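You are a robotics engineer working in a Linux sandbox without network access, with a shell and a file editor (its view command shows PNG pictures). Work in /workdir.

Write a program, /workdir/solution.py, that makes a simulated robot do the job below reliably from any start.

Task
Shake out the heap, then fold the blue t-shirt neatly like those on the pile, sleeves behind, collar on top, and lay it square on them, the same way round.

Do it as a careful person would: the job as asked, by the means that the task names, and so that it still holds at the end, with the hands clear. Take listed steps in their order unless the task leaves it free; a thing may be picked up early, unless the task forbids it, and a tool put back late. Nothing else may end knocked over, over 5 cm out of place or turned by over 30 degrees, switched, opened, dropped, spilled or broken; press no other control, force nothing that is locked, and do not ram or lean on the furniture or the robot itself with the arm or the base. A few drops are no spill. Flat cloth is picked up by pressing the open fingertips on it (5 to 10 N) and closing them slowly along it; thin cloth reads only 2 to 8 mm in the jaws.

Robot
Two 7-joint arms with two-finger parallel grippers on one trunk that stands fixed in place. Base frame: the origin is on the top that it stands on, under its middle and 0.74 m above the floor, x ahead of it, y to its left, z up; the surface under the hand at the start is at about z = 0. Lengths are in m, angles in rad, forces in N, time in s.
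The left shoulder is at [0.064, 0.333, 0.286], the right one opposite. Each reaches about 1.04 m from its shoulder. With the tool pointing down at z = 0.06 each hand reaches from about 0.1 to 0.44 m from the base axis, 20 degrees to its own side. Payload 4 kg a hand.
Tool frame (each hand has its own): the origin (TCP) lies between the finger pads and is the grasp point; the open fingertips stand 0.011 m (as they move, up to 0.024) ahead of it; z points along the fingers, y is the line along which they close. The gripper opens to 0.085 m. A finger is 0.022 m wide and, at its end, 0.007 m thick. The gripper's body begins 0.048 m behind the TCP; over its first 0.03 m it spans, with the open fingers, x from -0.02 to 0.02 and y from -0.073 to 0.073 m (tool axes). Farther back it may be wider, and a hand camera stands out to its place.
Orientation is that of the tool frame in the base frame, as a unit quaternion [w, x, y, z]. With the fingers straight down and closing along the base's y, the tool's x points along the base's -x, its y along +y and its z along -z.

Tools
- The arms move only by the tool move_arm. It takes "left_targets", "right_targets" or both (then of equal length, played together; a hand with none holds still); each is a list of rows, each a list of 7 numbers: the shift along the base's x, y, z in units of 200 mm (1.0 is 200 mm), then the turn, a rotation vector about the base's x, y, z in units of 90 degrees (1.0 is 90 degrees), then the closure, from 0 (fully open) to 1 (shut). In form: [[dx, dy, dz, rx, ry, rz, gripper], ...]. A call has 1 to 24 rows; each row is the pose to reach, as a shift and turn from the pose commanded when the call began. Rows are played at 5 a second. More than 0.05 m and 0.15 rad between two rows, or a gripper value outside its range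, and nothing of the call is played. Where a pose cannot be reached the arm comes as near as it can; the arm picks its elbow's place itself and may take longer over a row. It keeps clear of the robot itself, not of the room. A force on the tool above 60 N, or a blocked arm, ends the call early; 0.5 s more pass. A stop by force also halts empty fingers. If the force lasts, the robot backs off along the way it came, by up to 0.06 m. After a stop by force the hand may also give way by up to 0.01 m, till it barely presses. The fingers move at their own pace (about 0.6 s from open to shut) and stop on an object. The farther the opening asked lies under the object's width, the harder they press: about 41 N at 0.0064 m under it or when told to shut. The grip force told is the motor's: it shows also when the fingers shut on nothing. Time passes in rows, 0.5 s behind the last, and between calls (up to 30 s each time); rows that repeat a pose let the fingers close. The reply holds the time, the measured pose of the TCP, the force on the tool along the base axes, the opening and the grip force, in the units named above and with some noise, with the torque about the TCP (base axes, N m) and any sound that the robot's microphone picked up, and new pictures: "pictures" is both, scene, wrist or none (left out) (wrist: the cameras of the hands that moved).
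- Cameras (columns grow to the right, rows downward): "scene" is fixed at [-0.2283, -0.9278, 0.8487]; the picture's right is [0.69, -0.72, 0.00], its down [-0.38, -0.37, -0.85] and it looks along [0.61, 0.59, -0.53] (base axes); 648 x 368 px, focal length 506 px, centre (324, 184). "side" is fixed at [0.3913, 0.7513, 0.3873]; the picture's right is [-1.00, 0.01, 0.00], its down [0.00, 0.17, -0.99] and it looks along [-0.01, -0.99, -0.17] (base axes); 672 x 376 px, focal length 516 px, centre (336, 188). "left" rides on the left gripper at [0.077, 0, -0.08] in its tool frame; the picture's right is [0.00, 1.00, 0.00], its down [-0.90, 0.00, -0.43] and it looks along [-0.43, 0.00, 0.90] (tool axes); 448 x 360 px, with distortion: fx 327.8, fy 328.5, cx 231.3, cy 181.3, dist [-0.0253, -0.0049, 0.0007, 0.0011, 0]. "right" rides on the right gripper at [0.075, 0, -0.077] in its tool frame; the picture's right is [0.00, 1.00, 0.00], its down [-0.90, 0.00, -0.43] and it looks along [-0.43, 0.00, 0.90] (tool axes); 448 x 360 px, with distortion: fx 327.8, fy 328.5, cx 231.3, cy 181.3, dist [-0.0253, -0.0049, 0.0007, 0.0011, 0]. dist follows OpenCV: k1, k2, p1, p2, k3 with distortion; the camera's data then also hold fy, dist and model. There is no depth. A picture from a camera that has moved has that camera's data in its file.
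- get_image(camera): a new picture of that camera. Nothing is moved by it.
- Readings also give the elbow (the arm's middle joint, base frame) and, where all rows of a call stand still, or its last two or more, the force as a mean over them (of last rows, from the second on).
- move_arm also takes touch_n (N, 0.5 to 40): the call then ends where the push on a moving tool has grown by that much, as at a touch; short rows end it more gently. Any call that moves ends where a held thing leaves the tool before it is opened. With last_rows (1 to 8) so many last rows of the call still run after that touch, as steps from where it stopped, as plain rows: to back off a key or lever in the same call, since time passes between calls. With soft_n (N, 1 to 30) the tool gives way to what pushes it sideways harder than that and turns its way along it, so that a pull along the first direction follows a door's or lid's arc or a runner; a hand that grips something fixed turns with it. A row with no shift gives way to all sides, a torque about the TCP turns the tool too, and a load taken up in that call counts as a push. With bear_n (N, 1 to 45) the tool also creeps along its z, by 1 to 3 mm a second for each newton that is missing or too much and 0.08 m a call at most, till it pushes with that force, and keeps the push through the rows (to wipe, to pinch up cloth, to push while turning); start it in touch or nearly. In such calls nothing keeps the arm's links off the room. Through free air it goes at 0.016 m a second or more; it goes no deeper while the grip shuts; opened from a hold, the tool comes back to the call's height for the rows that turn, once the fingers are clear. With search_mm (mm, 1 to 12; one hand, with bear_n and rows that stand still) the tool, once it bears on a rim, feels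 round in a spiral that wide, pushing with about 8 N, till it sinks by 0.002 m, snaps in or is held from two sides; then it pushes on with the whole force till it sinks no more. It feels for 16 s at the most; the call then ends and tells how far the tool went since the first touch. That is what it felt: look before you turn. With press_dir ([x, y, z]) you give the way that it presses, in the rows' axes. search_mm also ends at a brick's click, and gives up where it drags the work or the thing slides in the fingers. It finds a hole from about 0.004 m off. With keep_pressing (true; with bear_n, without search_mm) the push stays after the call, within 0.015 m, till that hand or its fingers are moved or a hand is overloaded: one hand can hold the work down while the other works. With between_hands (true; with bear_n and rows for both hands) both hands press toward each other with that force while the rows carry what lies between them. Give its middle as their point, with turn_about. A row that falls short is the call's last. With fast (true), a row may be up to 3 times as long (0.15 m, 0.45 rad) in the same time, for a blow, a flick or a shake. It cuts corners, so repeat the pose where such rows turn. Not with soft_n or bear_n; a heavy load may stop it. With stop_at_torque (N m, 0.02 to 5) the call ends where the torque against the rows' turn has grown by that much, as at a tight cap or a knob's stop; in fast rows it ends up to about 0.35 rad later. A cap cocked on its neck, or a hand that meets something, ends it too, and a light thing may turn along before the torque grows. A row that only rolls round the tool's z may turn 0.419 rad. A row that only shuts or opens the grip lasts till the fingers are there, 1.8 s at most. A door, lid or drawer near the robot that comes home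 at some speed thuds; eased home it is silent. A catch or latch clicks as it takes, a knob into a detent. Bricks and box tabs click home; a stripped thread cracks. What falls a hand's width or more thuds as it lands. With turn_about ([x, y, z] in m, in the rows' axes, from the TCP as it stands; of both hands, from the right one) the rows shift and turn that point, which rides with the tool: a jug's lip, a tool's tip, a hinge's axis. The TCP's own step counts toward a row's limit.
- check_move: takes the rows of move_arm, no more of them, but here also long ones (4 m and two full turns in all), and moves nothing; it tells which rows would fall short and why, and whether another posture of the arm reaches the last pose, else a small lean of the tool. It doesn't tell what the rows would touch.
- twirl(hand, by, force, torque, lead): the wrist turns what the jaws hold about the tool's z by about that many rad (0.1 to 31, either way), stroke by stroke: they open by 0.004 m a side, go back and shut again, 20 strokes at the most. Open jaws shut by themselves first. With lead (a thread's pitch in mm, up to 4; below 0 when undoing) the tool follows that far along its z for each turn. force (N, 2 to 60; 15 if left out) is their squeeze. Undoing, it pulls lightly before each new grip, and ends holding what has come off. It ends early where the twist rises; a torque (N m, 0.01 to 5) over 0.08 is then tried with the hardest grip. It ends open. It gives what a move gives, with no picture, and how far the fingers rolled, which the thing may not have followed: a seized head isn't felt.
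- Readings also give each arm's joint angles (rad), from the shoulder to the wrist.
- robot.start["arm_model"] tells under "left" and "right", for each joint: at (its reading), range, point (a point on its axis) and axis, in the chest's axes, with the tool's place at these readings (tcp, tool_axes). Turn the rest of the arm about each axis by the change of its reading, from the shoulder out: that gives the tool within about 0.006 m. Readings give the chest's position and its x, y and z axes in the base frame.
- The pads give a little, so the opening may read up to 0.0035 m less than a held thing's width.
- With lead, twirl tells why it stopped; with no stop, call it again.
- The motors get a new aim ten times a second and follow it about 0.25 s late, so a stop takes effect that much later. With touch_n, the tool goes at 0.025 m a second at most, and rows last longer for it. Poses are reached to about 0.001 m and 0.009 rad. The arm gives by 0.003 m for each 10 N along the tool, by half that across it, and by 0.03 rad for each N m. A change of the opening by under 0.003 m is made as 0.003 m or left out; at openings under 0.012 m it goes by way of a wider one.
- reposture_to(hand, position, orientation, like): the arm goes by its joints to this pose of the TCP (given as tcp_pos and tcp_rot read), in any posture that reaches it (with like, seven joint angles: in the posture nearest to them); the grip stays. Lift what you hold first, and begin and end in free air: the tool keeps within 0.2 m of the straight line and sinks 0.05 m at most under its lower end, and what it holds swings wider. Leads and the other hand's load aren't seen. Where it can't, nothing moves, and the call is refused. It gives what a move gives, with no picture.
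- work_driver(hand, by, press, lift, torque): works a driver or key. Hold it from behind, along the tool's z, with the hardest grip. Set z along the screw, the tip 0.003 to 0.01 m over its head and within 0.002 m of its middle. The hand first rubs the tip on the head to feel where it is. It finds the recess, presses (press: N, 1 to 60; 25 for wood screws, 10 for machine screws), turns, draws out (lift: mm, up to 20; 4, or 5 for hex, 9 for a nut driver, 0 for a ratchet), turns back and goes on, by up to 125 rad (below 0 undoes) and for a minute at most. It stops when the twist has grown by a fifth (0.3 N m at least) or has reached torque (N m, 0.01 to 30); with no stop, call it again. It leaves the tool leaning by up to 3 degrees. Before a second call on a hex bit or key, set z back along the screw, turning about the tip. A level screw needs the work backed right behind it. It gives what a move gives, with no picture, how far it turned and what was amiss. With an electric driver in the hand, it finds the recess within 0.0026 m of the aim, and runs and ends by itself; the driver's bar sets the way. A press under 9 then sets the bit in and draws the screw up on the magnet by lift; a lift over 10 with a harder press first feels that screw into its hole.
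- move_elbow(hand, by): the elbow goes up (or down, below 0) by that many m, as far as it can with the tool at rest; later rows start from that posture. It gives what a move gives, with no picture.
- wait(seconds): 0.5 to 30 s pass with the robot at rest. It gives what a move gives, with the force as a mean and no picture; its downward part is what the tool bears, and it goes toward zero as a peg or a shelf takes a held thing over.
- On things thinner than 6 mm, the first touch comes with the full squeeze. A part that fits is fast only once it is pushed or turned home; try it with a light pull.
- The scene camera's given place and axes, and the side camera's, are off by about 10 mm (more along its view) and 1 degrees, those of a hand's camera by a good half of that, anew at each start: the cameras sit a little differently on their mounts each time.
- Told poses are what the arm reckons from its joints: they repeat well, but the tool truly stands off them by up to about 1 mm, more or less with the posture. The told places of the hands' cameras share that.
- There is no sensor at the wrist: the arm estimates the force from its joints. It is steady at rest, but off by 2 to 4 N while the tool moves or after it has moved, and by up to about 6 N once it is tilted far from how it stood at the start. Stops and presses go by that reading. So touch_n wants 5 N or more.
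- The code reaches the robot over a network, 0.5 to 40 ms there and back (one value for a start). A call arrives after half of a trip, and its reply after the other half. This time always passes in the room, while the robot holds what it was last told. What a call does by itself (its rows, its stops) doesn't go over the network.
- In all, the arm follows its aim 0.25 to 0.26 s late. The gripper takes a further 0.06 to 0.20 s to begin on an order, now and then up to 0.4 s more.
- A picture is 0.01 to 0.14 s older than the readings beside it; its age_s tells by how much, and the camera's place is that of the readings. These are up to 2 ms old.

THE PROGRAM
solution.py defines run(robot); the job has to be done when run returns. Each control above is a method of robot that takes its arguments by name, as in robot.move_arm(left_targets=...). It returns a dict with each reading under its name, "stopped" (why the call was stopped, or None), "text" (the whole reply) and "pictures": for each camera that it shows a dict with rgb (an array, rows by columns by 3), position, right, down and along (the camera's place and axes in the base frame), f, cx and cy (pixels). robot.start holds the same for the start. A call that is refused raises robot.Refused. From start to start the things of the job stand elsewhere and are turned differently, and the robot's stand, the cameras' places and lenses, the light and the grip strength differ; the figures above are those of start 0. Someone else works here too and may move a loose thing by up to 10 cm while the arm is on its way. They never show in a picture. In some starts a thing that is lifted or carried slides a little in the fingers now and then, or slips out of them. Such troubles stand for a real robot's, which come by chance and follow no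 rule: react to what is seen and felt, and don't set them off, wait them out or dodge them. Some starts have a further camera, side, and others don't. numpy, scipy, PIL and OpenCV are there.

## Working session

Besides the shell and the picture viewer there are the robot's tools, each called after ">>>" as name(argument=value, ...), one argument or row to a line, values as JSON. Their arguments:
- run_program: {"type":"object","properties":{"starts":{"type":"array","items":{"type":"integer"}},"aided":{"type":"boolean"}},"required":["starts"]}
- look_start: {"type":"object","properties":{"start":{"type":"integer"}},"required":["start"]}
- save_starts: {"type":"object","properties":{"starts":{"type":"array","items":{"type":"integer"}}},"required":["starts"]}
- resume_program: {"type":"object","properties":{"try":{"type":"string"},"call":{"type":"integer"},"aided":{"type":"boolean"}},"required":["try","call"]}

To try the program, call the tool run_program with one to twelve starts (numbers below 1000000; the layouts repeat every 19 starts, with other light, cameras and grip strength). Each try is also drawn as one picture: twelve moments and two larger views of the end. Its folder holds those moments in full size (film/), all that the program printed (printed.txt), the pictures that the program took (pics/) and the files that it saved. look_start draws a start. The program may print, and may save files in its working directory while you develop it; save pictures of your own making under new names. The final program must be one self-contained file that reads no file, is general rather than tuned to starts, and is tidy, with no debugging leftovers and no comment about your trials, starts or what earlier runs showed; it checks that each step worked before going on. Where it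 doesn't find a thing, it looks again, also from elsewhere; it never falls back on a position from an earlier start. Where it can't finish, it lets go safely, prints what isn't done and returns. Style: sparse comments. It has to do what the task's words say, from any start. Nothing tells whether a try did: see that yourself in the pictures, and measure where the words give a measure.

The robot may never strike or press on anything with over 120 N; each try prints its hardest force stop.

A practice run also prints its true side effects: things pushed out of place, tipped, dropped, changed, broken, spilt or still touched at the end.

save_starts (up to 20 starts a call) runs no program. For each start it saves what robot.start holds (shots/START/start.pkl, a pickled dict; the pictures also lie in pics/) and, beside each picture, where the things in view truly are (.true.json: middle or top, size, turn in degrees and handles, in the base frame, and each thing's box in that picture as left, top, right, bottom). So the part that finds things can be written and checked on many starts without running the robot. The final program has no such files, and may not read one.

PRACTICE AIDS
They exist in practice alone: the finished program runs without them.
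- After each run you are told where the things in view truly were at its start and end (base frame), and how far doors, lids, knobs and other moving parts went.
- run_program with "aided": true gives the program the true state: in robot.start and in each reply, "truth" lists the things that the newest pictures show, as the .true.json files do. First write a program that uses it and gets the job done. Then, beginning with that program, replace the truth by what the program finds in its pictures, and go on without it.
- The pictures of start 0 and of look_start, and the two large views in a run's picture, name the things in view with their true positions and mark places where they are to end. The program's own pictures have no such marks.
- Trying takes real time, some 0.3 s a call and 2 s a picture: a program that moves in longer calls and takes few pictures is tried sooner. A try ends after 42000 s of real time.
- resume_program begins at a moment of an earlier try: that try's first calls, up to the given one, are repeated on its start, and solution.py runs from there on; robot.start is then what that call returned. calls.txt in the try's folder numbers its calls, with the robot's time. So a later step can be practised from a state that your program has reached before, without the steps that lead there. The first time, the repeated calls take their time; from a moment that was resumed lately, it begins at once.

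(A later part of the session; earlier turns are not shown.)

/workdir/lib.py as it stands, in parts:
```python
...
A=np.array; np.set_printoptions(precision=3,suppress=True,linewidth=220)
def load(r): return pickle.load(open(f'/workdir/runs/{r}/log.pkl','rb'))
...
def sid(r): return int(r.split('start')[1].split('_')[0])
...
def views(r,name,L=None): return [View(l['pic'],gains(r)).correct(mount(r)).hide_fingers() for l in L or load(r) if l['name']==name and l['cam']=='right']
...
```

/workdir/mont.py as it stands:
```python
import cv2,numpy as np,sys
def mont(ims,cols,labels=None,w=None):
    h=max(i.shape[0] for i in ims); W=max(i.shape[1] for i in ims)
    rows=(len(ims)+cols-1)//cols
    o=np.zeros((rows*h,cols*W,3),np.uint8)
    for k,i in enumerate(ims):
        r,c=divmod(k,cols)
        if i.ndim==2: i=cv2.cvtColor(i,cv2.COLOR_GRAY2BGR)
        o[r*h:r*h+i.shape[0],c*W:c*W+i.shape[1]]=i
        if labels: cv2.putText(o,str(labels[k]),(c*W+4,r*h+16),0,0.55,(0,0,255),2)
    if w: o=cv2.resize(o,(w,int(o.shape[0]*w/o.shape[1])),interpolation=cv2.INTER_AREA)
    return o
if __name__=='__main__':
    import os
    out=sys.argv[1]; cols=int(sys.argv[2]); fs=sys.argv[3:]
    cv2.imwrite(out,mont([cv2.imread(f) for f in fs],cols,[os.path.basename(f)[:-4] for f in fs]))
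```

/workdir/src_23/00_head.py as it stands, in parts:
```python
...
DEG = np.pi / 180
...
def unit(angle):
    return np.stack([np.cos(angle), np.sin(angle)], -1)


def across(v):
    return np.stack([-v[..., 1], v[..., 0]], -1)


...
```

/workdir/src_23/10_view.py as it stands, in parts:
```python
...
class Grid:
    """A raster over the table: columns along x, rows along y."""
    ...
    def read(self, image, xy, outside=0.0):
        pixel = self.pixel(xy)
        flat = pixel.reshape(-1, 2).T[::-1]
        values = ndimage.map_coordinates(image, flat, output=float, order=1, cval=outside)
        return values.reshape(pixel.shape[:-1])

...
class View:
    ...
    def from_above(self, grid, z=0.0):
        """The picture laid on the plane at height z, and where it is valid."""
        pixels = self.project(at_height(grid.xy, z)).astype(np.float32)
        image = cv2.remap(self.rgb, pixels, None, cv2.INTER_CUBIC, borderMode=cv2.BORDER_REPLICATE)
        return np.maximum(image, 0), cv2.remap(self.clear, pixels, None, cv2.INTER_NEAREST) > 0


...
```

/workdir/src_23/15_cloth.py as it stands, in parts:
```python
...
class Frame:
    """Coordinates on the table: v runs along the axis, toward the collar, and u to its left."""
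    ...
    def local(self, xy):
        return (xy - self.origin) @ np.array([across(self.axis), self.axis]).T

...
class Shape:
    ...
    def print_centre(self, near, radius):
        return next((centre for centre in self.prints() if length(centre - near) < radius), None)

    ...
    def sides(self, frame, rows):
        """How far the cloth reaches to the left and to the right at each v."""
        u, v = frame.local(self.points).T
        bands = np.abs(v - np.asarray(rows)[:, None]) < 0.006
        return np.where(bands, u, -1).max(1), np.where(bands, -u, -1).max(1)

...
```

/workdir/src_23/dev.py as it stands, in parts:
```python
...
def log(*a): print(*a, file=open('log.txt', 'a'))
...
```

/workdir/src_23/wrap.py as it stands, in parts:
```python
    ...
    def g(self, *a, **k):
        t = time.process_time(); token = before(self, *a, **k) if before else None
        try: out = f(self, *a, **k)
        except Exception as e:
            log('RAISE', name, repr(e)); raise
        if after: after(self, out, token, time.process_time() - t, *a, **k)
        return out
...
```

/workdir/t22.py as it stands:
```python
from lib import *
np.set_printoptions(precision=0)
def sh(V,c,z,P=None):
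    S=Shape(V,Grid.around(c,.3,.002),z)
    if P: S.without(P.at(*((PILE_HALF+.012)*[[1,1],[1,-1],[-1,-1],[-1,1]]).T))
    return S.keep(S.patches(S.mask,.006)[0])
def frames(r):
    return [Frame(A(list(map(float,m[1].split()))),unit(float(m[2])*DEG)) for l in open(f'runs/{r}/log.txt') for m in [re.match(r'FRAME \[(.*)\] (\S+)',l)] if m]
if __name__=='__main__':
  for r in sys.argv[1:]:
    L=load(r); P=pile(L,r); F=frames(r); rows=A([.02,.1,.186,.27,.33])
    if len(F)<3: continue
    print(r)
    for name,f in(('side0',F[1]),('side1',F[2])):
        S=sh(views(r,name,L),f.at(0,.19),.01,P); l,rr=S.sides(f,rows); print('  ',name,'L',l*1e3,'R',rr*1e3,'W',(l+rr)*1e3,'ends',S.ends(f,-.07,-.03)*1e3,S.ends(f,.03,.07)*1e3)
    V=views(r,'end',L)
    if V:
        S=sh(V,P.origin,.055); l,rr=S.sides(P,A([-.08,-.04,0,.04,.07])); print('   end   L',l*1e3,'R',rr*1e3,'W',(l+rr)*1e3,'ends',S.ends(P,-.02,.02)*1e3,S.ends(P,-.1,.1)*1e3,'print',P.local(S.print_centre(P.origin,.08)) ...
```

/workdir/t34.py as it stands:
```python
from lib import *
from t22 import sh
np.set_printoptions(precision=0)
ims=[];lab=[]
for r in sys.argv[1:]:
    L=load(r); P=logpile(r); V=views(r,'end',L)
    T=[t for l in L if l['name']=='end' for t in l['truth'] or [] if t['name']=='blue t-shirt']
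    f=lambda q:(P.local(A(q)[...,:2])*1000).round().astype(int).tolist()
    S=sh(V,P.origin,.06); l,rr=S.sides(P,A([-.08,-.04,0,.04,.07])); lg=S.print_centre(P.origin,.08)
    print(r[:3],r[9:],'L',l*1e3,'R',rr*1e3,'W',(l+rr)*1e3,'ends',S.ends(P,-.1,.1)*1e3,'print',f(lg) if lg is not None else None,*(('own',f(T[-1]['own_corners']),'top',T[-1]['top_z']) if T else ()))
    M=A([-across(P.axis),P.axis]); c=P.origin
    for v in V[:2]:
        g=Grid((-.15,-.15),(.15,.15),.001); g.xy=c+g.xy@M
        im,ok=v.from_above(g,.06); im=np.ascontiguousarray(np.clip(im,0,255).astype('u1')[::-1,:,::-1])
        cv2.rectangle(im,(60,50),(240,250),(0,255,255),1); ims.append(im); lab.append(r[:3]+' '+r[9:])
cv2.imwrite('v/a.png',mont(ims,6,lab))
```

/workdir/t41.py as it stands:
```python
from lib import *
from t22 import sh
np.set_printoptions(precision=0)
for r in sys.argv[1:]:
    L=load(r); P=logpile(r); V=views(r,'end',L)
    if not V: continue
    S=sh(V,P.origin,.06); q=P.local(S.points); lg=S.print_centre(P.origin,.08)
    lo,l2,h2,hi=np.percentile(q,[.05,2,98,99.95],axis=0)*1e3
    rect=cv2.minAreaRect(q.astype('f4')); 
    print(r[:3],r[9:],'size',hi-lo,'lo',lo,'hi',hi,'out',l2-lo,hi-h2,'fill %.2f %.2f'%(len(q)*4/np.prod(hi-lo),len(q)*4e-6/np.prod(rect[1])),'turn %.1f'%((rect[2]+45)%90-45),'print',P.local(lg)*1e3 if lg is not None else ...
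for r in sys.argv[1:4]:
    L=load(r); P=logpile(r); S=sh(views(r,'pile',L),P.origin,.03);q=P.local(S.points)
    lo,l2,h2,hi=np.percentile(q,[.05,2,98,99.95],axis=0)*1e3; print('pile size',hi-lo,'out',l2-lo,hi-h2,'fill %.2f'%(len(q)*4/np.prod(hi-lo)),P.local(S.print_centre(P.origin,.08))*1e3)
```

>>> run_program(
  starts=[645,664,683,652,671,690,628,630,631,635,637,640],
  aided=true,
)

```text
start 645: the program ran to its end; ended at 225 s after 115 calls; force stops 0; side effects: none; picture: runs/023_start645/film.png
truly, at the start (base frame, m): blue t-shirt middle [0.456, -0.262, 0.034], its own corners (two of the hem, then the upper outer ends) [[0.361, -0.269, 0.002], [0.448, -0.299, 0.001], [0.524, -0.335, 0.001], [0.43, -0.161, 0.001]], the middle of its top edge [0.557, -0.229, 0.009], 24% lying open; folded blue t-shirt middle [0.15, -0.515, 0.03], turned -70.0 degrees; folded blue t-shirt middle [0.142, -0.509, 0.01], turned -73.0 degrees
truly, at the end (base frame, m): blue t-shirt middle [0.134, -0.517, 0.056], its own corners (two of the hem, then the upper outer ends) [[0.198, -0.452, 0.045], [0.206, -0.52, 0.046], [0.168, -0.507, 0.052], [0.161, -0.494, 0.062]], the middle of its top edge [0.232, -0.489, 0.042], 27% lying open; folded blue t-shirt middle [0.15, -0.515, 0.03], turned -70.0 degrees; folded blue t-shirt middle [0.142, -0.509, 0.01], turned -73.0 degrees; dispatch carton front flap middle [-0.03, -0.75, -0.03], turned to 6.0 degrees (shut -90.0, open 60.0)
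truly, parts that move: dispatch carton front flap turns from -90 (shut) to 60 (open) degrees: 6 at the start, 6 to 6 on the way, 6 at the end; dispatch carton left flap turns from -90 (shut) to 60 (open) degrees: 7 at the start, 7 to 7 on the way, 7 at the end
The shirt lies folded on the pile.

start 664: the program ran to its end; ended at 223 s after 115 calls; force stops 0; side effects: none; picture: runs/023_start664/film.png
truly, at the start (base frame, m): blue t-shirt middle [0.456, -0.262, 0.034], its own corners (two of the hem, then the upper outer ends) [[0.361, -0.269, 0.002], [0.448, -0.3, 0.001], [0.524, -0.336, 0.001], [0.43, -0.161, 0.001]], the middle of its top edge [0.557, -0.229, 0.009], 24% lying open; folded blue t-shirt middle [0.15, -0.515, 0.03], turned -70.0 degrees
truly, at the end (base frame, m): blue t-shirt middle [0.132, -0.515, 0.058], its own corners (two of the hem, then the upper outer ends) [[0.19, -0.457, 0.049], [0.19, -0.521, 0.046], [0.157, -0.506, 0.046], [0.158, -0.479, 0.061]], the middle of its top edge [0.235, -0.485, 0.042], 27% lying open; folded blue t-shirt middle [0.149, -0.515, 0.03], turned -70.0 degrees; dispatch carton front flap middle [-0.03, -0.75, -0.03], turned to 6.0 degrees (shut -90.0, open 60.0)
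truly, parts that move: dispatch carton front flap turns from -90 (shut) to 60 (open) degrees: 6 at the start, 6 to 6 on the way, 6 at the end; dispatch carton left flap turns from -90 (shut) to 60 (open) degrees: 7 at the start, 7 to 7 on the way, 7 at the end
The shirt lies folded on the pile.

start 683: the program ran to its end; ended at 209 s after 109 calls; force stops 0; side effects: none; picture: runs/023_start683/film.png
truly, at the start (base frame, m): blue t-shirt middle [0.456, -0.262, 0.034], its own corners (two of the hem, then the upper outer ends) [[0.361, -0.269, 0.002], [0.448, -0.3, 0.001], [0.524, -0.336, 0.001], [0.43, -0.161, 0.001]], the middle of its top edge [0.557, -0.229, 0.009], 24% lying open; folded blue t-shirt middle [0.15, -0.515, 0.03], turned -70.0 degrees; folded blue t-shirt middle [0.141, -0.509, 0.01], turned -73.0 degrees
truly, at the end (base frame, m): blue t-shirt middle [0.129, -0.514, 0.058], its own corners (two of the hem, then the upper outer ends) [[0.182, -0.449, 0.047], [0.201, -0.521, 0.045], [0.144, -0.498, 0.051], [0.162, -0.476, 0.055]], the middle of its top edge [0.226, -0.481, 0.043], 27% lying open; folded blue t-shirt middle [0.15, -0.515, 0.03], turned -70.0 degrees; folded blue t-shirt middle [0.141, -0.509, 0.01], turned -73.0 degrees; dispatch carton front flap middle [-0.03, -0.75, -0.03], turned to 6.0 degrees (shut -90.0, open 60.0)
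truly, parts that move: dispatch carton front flap turns from -90 (shut) to 60 (open) degrees: 6 at the start, 6 to 6 on the way, 6 at the end; dispatch carton left flap turns from -90 (shut) to 60 (open) degrees: 7 at the start, 7 to 7 on the way, 7 at the end
The shirt lies folded on the pile.

start 652: the program ran to its end; ended at 281 s after 143 calls; force stops 0; side effects: none; picture: runs/023_start652/film.png
truly, at the start (base frame, m): blue t-shirt middle [0.19, -0.191, 0.034], its own corners (two of the hem, then the upper outer ends) [[0.094, -0.186, 0.002], [0.178, -0.227, 0.001], [0.248, -0.271, 0.001], [0.175, -0.087, 0.001]], the middle of its top edge [0.294, -0.17, 0.009], 23% lying open; label feeder middle [-0.034, 0.52, 0.038], turned -90.0 degrees
truly, at the end (base frame, m): blue t-shirt middle [-0.146, -0.38, 0.058], its own corners (two of the hem, then the upper outer ends) [[-0.077, -0.34, 0.045], [-0.088, -0.39, 0.049], [-0.114, -0.381, 0.057], [-0.09, -0.348, 0.053]], the middle of its top edge [-0.045, -0.401, 0.049], 27% lying open; folded blue t-shirt middle [-0.14, -0.376, 0.03], turned -85.0 degrees; folded blue t-shirt middle [-0.146, -0.37, 0.01], turned -87.0 degrees; dispatch carton front flap middle [-0.28, -0.65, -0.03], turned to 6.0 degrees (shut -90.0, open 60.0)
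truly, parts that move: dispatch carton left flap turns from -90 (shut) to 60 (open) degrees: 7 at the start, 7 to 7 on the way, 7 at the end; dispatch carton front flap turns from -90 (shut) to 60 (open) degrees: 6 at the start, 6 to 6 on the way, 6 at the end
The shirt lies folded on the pile.

start 671: the program ran to its end; ended at 327 s after 155 calls; force stops 0; side effects: none; picture: runs/023_start671/film.png
truly, at the start (base frame, m): blue t-shirt middle [0.19, -0.191, 0.034], its own corners (two of the hem, then the upper outer ends) [[0.094, -0.186, 0.002], [0.178, -0.227, 0.001], [0.248, -0.271, 0.001], [0.175, -0.087, 0.001]], the middle of its top edge [0.294, -0.17, 0.009], 23% lying open; label feeder middle [-0.034, 0.52, 0.038], turned -90.0 degrees
truly, at the end (base frame, m): blue t-shirt middle [-0.142, -0.377, 0.058], its own corners (two of the hem, then the upper outer ends) [[-0.071, -0.328, 0.063], [-0.074, -0.392, 0.059], [-0.104, -0.373, 0.062], [-0.096, -0.354, 0.051]], the middle of its top edge [-0.044, -0.394, 0.047], 26% lying open; folded blue t-shirt middle [-0.14, -0.376, 0.03], turned -85.0 degrees; folded blue t-shirt middle [-0.146, -0.37, 0.01], turned -87.0 degrees
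truly, parts that move: dispatch carton front flap turns from -90 (shut) to 60 (open) degrees: 6 at the start, 6 to 6 on the way, 6 at the end
The shirt lies folded on the pile.

start 690: the program ran to its end; ended at 1054 s after 447 calls; force stops 0; side effects: none; picture: runs/023_start690/film.png
truly, at the start (base frame, m): blue t-shirt middle [0.19, -0.191, 0.034], its own corners (two of the hem, then the upper outer ends) [[0.094, -0.186, 0.002], [0.177, -0.227, 0.001], [0.248, -0.271, 0.001], [0.175, -0.087, 0.001]], the middle of its top edge [0.294, -0.17, 0.009], 23% lying open; label feeder middle [-0.034, 0.52, 0.038], turned -90.0 degrees
truly, at the end (base frame, m): blue t-shirt middle [0.203, -0.104, 0.006], its own corners (two of the hem, then the upper outer ends) [[0.055, -0.133, 0.006], [0.19, 0.094, 0.027], [0.399, -0.025, 0.021], [0.126, -0.307, 0.014]], the middle of its top edge [0.328, -0.215, 0.002], 83% lying open
truly, parts that move: dispatch carton front flap turns from -90 (shut) to 60 (open) degrees: 6 at the start, 6 to 6 on the way, 6 at the end
Folding it anew: the shirt lies on the pile, but its print is out of place.
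Starting anew: a pose is out of reach.
Looking again: a pose is out of reach.
Starting anew: a pose is out of reach.
Starting anew: no free way.
Starting anew: no free way.
Stopped: the shirt does not come to lie open.
Not done: the shirt is not neatly folded and stacked.

start 628: the program ran to its end; ended at 464 s after 252 calls; force stops 0; side effects: none; picture: runs/023_start628/film.png
truly, at the start (base frame, m): blue t-shirt middle [0.431, 0.029, 0.034], its own corners (two of the hem, then the upper outer ends) [[0.374, -0.048, 0.002], [0.454, -0.001, 0.001], [0.53, 0.033, 0.001], [0.337, 0.074, 0.001]], the middle of its top edge [0.471, 0.127, 0.009], 23% lying open; folded blue t-shirt middle [0.365, -0.295, 0.03], turned -33.0 degrees
truly, at the end (base frame, m): blue t-shirt middle [0.366, -0.311, 0.056], its own corners (two of the hem, then the upper outer ends) [[0.38, -0.227, 0.049], [0.473, -0.279, 0.049], [0.396, -0.271, 0.046], [0.385, -0.257, 0.05]], the middle of its top edge [0.429, -0.235, 0.042], 28% lying open; folded blue t-shirt middle [0.365, -0.295, 0.03], turned -33.0 degrees; folded blue t-shirt middle [0.355, -0.295, 0.01], turned -35.0 degrees
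truly, parts that move: dispatch carton front flap turns from -90 (shut) to 60 (open) degrees: 6 at the start, 6 to 6 on the way, 6 at the end
Folding it anew: the shirt lies on the pile, but forced.
The shirt lies folded on the pile.

start 630: the program ran to its end; ended at 573 s after 312 calls; force stops 0; side effects: none; picture: runs/023_start630/film.png
truly, at the start (base frame, m): blue t-shirt middle [0.455, 0.024, 0.034], its own corners (two of the hem, then the upper outer ends) [[0.363, -0.001, 0.002], [0.455, -0.014, 0.001], [0.536, -0.034, 0.001], [0.41, 0.118, 0.001]], the middle of its top edge [0.548, 0.076, 0.009], 24% lying open; folded blue t-shirt middle [0.253, -0.228, 0.03], turned -85.0 degrees; folded blue t-shirt middle [0.247, -0.223, 0.01], turned -88.0 degrees
truly, at the end (base frame, m): blue t-shirt middle [0.243, -0.229, 0.057], its own corners (two of the hem, then the upper outer ends) [[0.321, -0.19, 0.047], [0.314, -0.258, 0.045], [0.281, -0.223, 0.053], [0.284, -0.202, 0.055]], the middle of its top edge [0.349, -0.226, 0.042], 27% lying open; folded blue t-shirt middle [0.253, -0.228, 0.03], turned -85.0 degrees; folded blue t-shirt middle [0.247, -0.223, 0.01], turned -88.0 degrees
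truly, parts that move: dispatch carton front flap turns from -90 (shut) to 60 (open) degrees: 6 at the start, 6 to 6 on the way, 6 at the end; dispatch carton left flap turns from -90 (shut) to 60 (open) degrees: 7 at the start, 7 to 7 on the way, 7 at the end
Folding it anew: the shirt lies on the pile, but forced.
Starting anew: stopped in row 4 (left hand): the held thing left the tool; the commanded pose is now the measured one.
The shirt lies folded on the pile.

start 631: the program ran to its end; ended at 598 s after 303 calls; force stops 0; side effects: none; picture: runs/023_start631/film.png
truly, at the start (base frame, m): blue t-shirt middle [0.501, -0.142, 0.034], its own corners (two of the hem, then the upper outer ends) [[0.44, -0.216, 0.002], [0.522, -0.173, 0.001], [0.6, -0.142, 0.001], [0.409, -0.092, 0.001]], the middle of its top edge [0.545, -0.045, 0.009], 23% lying open; folded blue t-shirt middle [0.347, -0.482, 0.03], turned -55.0 degrees; folded blue t-shirt middle [0.338, -0.483, 0.01], turned -57.0 degrees
truly, at the end (base frame, m): blue t-shirt middle [0.348, -0.1, 0.009], its own corners (two of the hem, then the upper outer ends) [[0.294, -0.049, 0.017], [0.401, 0.07, 0.007], [0.555, -0.115, 0.006], [0.158, -0.207, 0.006]], the middle of its top edge [0.383, -0.247, 0.009], 68% lying open; folded blue t-shirt middle [0.347, -0.482, 0.03], turned -55.0 degrees
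truly, parts that move: dispatch carton front flap turns from -90 (shut) to 60 (open) degrees: 6 at the start, 6 to 6 on the way, 6 at the end
Starting anew: the cloth slipped from a hand.
Stopped: the shirt does not come to lie open.
Not done: the shirt is not shaken out, folded or stacked.

start 635: the program ran to its end; ended at 285 s after 159 calls; force stops 0; side effects: none; picture: runs/023_start635/film.png
truly, at the start (base frame, m): blue t-shirt middle [0.352, 0.001, 0.034], its own corners (two of the hem, then the upper outer ends) [[0.305, -0.082, 0.002], [0.379, -0.026, 0.001], [0.451, 0.016, 0.001], [0.253, 0.035, 0.001]], the middle of its top edge [0.381, 0.103, 0.009], 24% lying open; folded blue t-shirt middle [0.322, -0.396, 0.03], turned -67.0 degrees; folded blue t-shirt middle [0.312, -0.397, 0.01], turned -69.0 degrees
truly, at the end (base frame, m): blue t-shirt middle [0.302, -0.411, 0.059], its own corners (two of the hem, then the upper outer ends) [[0.348, -0.332, 0.045], [0.356, -0.45, 0.06], [0.341, -0.421, 0.046], [0.344, -0.392, 0.052]], the middle of its top edge [0.401, -0.374, 0.049], 27% lying open; folded blue t-shirt middle [0.322, -0.396, 0.03], turned -67.0 degrees; folded blue t-shirt middle [0.312, -0.397, 0.01], turned -69.0 degrees; dispatch carton front flap middle [0.368, -0.693, -0.03], turned to 6.0 degrees (shut -90.0, open 60.0)
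truly, parts that move: dispatch carton front flap turns from -90 (shut) to 60 (open) degrees: 6 at the start, 6 to 6 on the way, 6 at the end
Starting anew: the cloth slipped from a hand.
The shirt lies folded on the pile.

start 637: the program ran to its end; ended at 251 s after 143 calls; force stops 0; side effects: none; picture: runs/023_start637/film.png
truly, at the start (base frame, m): blue t-shirt middle [0.482, -0.027, 0.034], its own corners (two of the hem, then the upper outer ends) [[0.416, -0.096, 0.002], [0.501, -0.06, 0.001], [0.581, -0.036, 0.001], [0.394, 0.03, 0.001]], the middle of its top edge [0.535, 0.065, 0.009], 23% lying open; folded blue t-shirt middle [0.375, -0.299, 0.03], turned -45.0 degrees; folded blue t-shirt middle [0.367, -0.3, 0.01], turned -48.0 degrees
truly, at the end (base frame, m): blue t-shirt middle [0.364, -0.309, 0.058], its own corners (two of the hem, then the upper outer ends) [[0.38, -0.241, 0.05], [0.431, -0.3, 0.052], [0.411, -0.296, 0.055], [0.377, -0.256, 0.05]], the middle of its top edge [0.44, -0.235, 0.042], 29% lying open; folded blue t-shirt middle [0.375, -0.299, 0.03], turned -45.0 degrees; folded blue t-shirt middle [0.367, -0.3, 0.01], turned -48.0 degrees
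Starting anew: the cloth slipped from a hand.
The shirt lies folded on the pile.

start 640: the program ran to its end; ended at 548 s after 286 calls; force stops 0; side effects: none; picture: runs/023_start640/film.png
truly, at the start (base frame, m): blue t-shirt middle [0.459, -0.107, 0.034], its own corners (two of the hem, then the upper outer ends) [[0.376, -0.154, 0.002], [0.468, -0.144, 0.001], [0.552, -0.144, 0.001], [0.392, -0.027, 0.001]], the middle of its top edge [0.536, -0.034, 0.009], 24% lying open; folded blue t-shirt middle [0.385, -0.404, 0.03], turned -58.0 degrees; folded blue t-shirt middle [0.376, -0.405, 0.01], turned -61.0 degrees
truly, at the end (base frame, m): blue t-shirt middle [0.377, -0.404, 0.056], its own corners (two of the hem, then the upper outer ends) [[0.427, -0.325, 0.05], [0.472, -0.404, 0.047], [0.392, -0.377, 0.046], [0.398, -0.358, 0.056]], the middle of its top edge [0.46, -0.347, 0.043], 28% lying open
Starting anew: the cloth slipped from a hand.
The shirt lies folded on the pile.
```

```bash
cd /workdir; R=$(ls runs | grep ^023); python3 t41.py $R 2>&1 | head -12; python3 t34.py $(ls runs | grep ^023 | grep -v 631)
```

```text
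023 628 size [172. 202.] lo [ -85. -102.] hi [ 87. 100.] out [6. 6.] [10.  9.] fill 0.90 0.89 turn -0.6 print [-8. -9.]
023 630 size [172. 198.] lo [ -83. -100.] hi [89. 98.] out [7. 6.] [10. 10.] fill 0.88 0.87 turn -2.2 print [ -3. -12.]
023 635 size [175. 196.] lo [ -95. -107.] hi [80. 88.] out [7. 8.] [ 6. 10.] fill 0.91 0.89 turn -1.1 print [-11. -21.]
023 637 size [174. 205.] lo [ -89. -106.] hi [84. 99.] out [8. 7.] [ 6. 10.] fill 0.90 0.89 turn 0.0 print [ 3. -6.]
023 645 size [166. 194.] lo [ -81. -103.] hi [84. 91.] out [7. 6.] [7. 9.] fill 0.92 0.90 turn -0.1 print [  3. -16.]
023 652 size [176. 193.] lo [-103.  -96.] hi [73. 98.] out [12.  8.] [ 5. 11.] fill 0.85 0.89 turn 9.8 print [-15.  -9.]
023 664 size [165. 202.] lo [ -77. -106.] hi [89. 96.] out [5. 7.] [8. 9.] fill 0.91 0.90 turn -0.5 print [  6. -13.]
023 671 size [175. 191.] lo [-94. -96.] hi [81. 96.] out [10.  7.] [6. 7.] fill 0.89 0.92 turn 3.4 print [-15. -11.]
023 683 size [175. 201.] lo [ -78. -107.] hi [96. 94.] out [5. 6.] [ 9. 13.] fill 0.88 0.88 turn -5.2 print [  5. -20.]
023 690 size [165. 194.] lo [-91. -97.] hi [74. 97.] out [6. 6.] [6. 9.] fill 0.89 0.90 turn 3.9 print [-21. -13.]
pile size [172. 190.] out [5. 6.] [7. 8.] fill 0.92 [ -2. -18.]
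pile size [171. 189.] out [5. 6.] [7. 9.] fill 0.93 [ -3. -20.]
023 628 L [75. 77. 84. 89. 76.] R [77. 79. 82. 84. 86.] W [152. 156. 166. 173. 161.] ends [-101.   97.] print [-8, -9] own [[46, 62], [-25, 74], [19, 20], [23, 29]] top 0.081
023 630 L [73. 75. 82. 90. 86.] R [73. 74. 79. 83. 83.] W [146. 149. 160. 173. 169.] ends [-99.  95.] print [-3, -12] own [[42, 70], [-27, 60], [14, 45], [16, 39]] top 0.081
023 635 L [76. 76. 80. 79. 70.] R [87. 91. 95. 92. 89.] W [163. 168. 175. 172. 160.] ends [-105.   86.] print [-11, -21] own [[51, 48], [-62, 10], [-29, 8], [-3, 21]] top 0.087
023 637 L [78. 80. 82. 85. 84.] R [76. 80. 85. 89. 87.] W [154. 160. 167. 174. 171.] ends [-104.   96.] print [3, -6] own [[40, 46], [-38, 42], [-22, 30], [31, 33]] top 0.088Traceback (most recent call last):
  File "/workdir/t34.py", line 9, in <module>
    S=sh(V,P.origin,.06); l,rr=S.sides(P,A([-.08,-.04,0,.04,.07])); lg=S.print_centre(P.origin,.08)
  File "/workdir/t22.py", line 6, in sh
    return S.keep(S.patches(S.mask,.006)[0])
                  ~~~~~~~~~~~~~~~~~~~~~~^^^
IndexError: list index out of range
```

View /workdir/v/a.png

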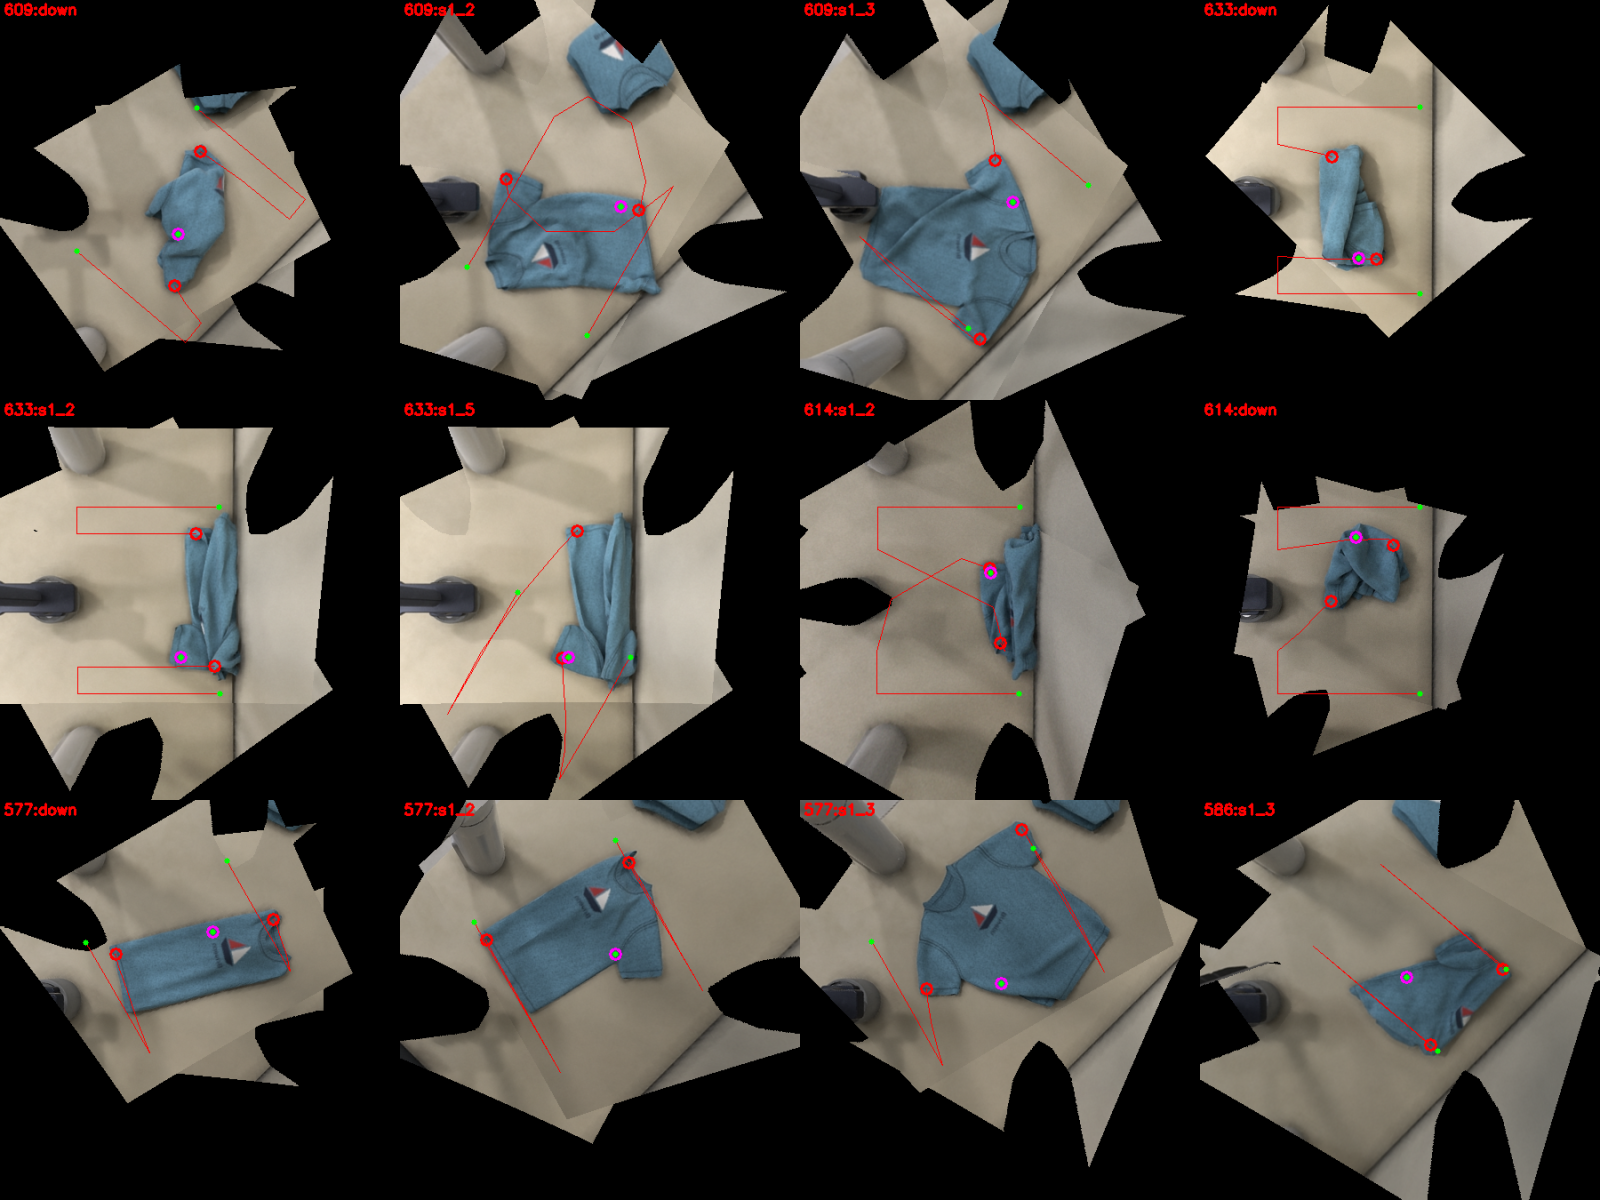

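```bash
cd /workdir; cat > t70.py <<'EOF'
from lib import *
from t22 import sh
np.set_printoptions(precision=0)
ims=[];lab=[]
for r in sys.argv[1:]:
    L=load(r); txt=open(f'runs/{r}/log.txt').read()
    for name in ('end','end_2','end_3'):
        V=views(r,name,L)[-2:]
        if not V: continue
        m=[re.match(r'PILE cpu \S+ \[(.*?)\] (\S+)',l) for l in txt.split('ACTION '+name+'\n')[1].split('\n') if l.startswith('PILE')][0]
        P=Frame(A(list(map(float,m[1].split()))),unit(float(m[2])*DEG))
        T=[t for l in L if l['name']==name for t in l['truth'] or [] if t['name']=='blue t-shirt']
        f=lambda q:(P.local(A(q)[...,:2])*1000).round().astype(int).tolist()
        try: S=sh(V,P.origin,.06)
        except Exception: continue
        l,rr=S.sides(P,A([-.08,-.04,0,.04,.07])); lg=S.print_centre(P.origin,.08); q=P.local(S.points)
        lo,l2,h2,hi=np.percentile(q,[.05,2,98,99.95],axis=0)*1e3; rect=cv2.minAreaRect(q.astype('f4'))
        print(r[9:],'%2d'%(sid(r)%19),name[3:],'size',hi-lo,'lo',lo,'hi',hi,'W',(l+rr)*1e3,'fill %.2f'%(len(q)*4/np.prod(hi-lo)),'turn %.1f'%((rect[2]+45)%90-45),'print',f(lg) if lg is not None else None,*(('neck',f(T[-1]['neck']),'box',f(T[-1]['corners']),T[-1]['top_z']) if T else ()))
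        M=A([-across(P.axis),P.axis]); g=Grid((-.15,-.15),(.15,.15),.001); g.xy=P.origin+g.xy@M
        im,ok=V[0].from_above(g,.06); im=np.ascontiguousarray(np.clip(im,0,255).astype('u1')[::-1,:,::-1])
        cv2.rectangle(im,(60,50),(240,250),(0,255,255),1); ims.append(im); lab.append(r[9:]+name[3:]+' L%d'%(sid(r)%19))
cv2.imwrite('v/a.png',mont(ims,5,lab))
EOF
python3 t70.py $(ls runs | grep ^023)
```

```text
628  1  size [173. 202.] lo [ -84. -103.] hi [ 89. 100.] W [151. 156. 166. 174. 161.] fill 0.90 turn -0.5 print [-8, -9] neck [-10, 95] box [[-77, -94], [-84, 91], [74, 90], [75, -94]] 0.081
628  1 _2 size [190. 196.] lo [-110. -103.] hi [80. 93.] W [155. 169. 181. 191. 176.] fill 0.87 turn 3.7 print [-8, -16] neck [-18, 86] box [[-68, -99], [-97, 74], [67, 84], [76, -92]] 0.079
630  3  size [171. 200.] lo [ -84. -101.] hi [87. 99.] W [146. 150. 161. 171. 168.] fill 0.88 turn -4.1 print [-5, -12] neck [-3, 92] box [[-71, -95], [-88, 86], [86, 69], [71, -89]] 0.081
630  3 _2 size [160. 199.] lo [-81. -99.] hi [ 79. 100.] W [157. 155. 159. 161. 153.] fill 0.94 turn 1.4 print [3, -12] neck [-4, 96] box [[-78, -90], [-67, 95], [79, 89], [72, -89]] 0.082
635  8  size [175. 196.] lo [ -95. -107.] hi [80. 88.] W [163. 168. 175. 172. 160.] fill 0.91 turn -1.1 print [-11, -21] neck [-8, 81] box [[-91, 71], [60, 80], [77, -92], [-81, -87]] 0.087
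637 10  size [174. 205.] lo [ -89. -106.] hi [84. 99.] W [154. 160. 167. 174. 171.] fill 0.90 turn 0.0 print [3, -6] neck [3, 93] box [[-76, -92], [-90, 85], [86, 91], [78, -89]] 0.088
640 13 _2 size [179. 200.] lo [ -82. -100.] hi [ 97. 100.] W [155. 161. 173. 179. 177.] fill 0.90 turn -3.0 print [4, -10] neck [9, 92] box [[-66, 92], [99, 77], [79, -89], [-76, -96]] 0.078
645 18  size [166. 194.] lo [ -81. -103.] hi [84. 91.] W [156. 151. 161. 166. 164.] fill 0.92 turn -0.1 print [3, -16] neck [1, 87] box [[-69, -96], [-83, 81], [87, 74], [83, -87]] 0.082
652  6  size [176. 193.] lo [-103.  -96.] hi [73. 98.] W [148. 155. 161. 173. 171.] fill 0.85 turn 9.8 print [-15, -9] neck [-32, 94] box [[-109, 76], [64, 98], [76, -81], [-70, -93]] 0.082
664 18  size [165. 202.] lo [ -77. -106.] hi [89. 96.] W [153. 155. 161. 166. 161.] fill 0.91 turn -0.5 print [6, -13] neck [2, 93] box [[-64, -98], [-79, 81], [82, 87], [80, -87]] 0.083
671  6  size [175. 191.] lo [-94. -96.] hi [81. 96.] W [151. 153. 163. 171. 173.] fill 0.89 turn 3.4 print [-15, -11] neck [-24, 93] box [[-67, -95], [-97, 85], [79, 93], [77, -84]] 0.084
683 18  size [175. 201.] lo [ -78. -107.] hi [96. 94.] W [156. 162. 170. 175. 171.] fill 0.88 turn -5.2 print [5, -20] neck [7, 84] box [[-68, -96], [-66, 89], [97, 68], [84, -90]] 0.085
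690  6  size [165. 194.] lo [-91. -97.] hi [74. 97.] W [150. 155. 163. 164. 159.] fill 0.89 turn 3.9 print [-21, -13] neck [-40, 90] box [[-73, -96], [-92, 85], [35, 99], [66, -79]] 0.093
```

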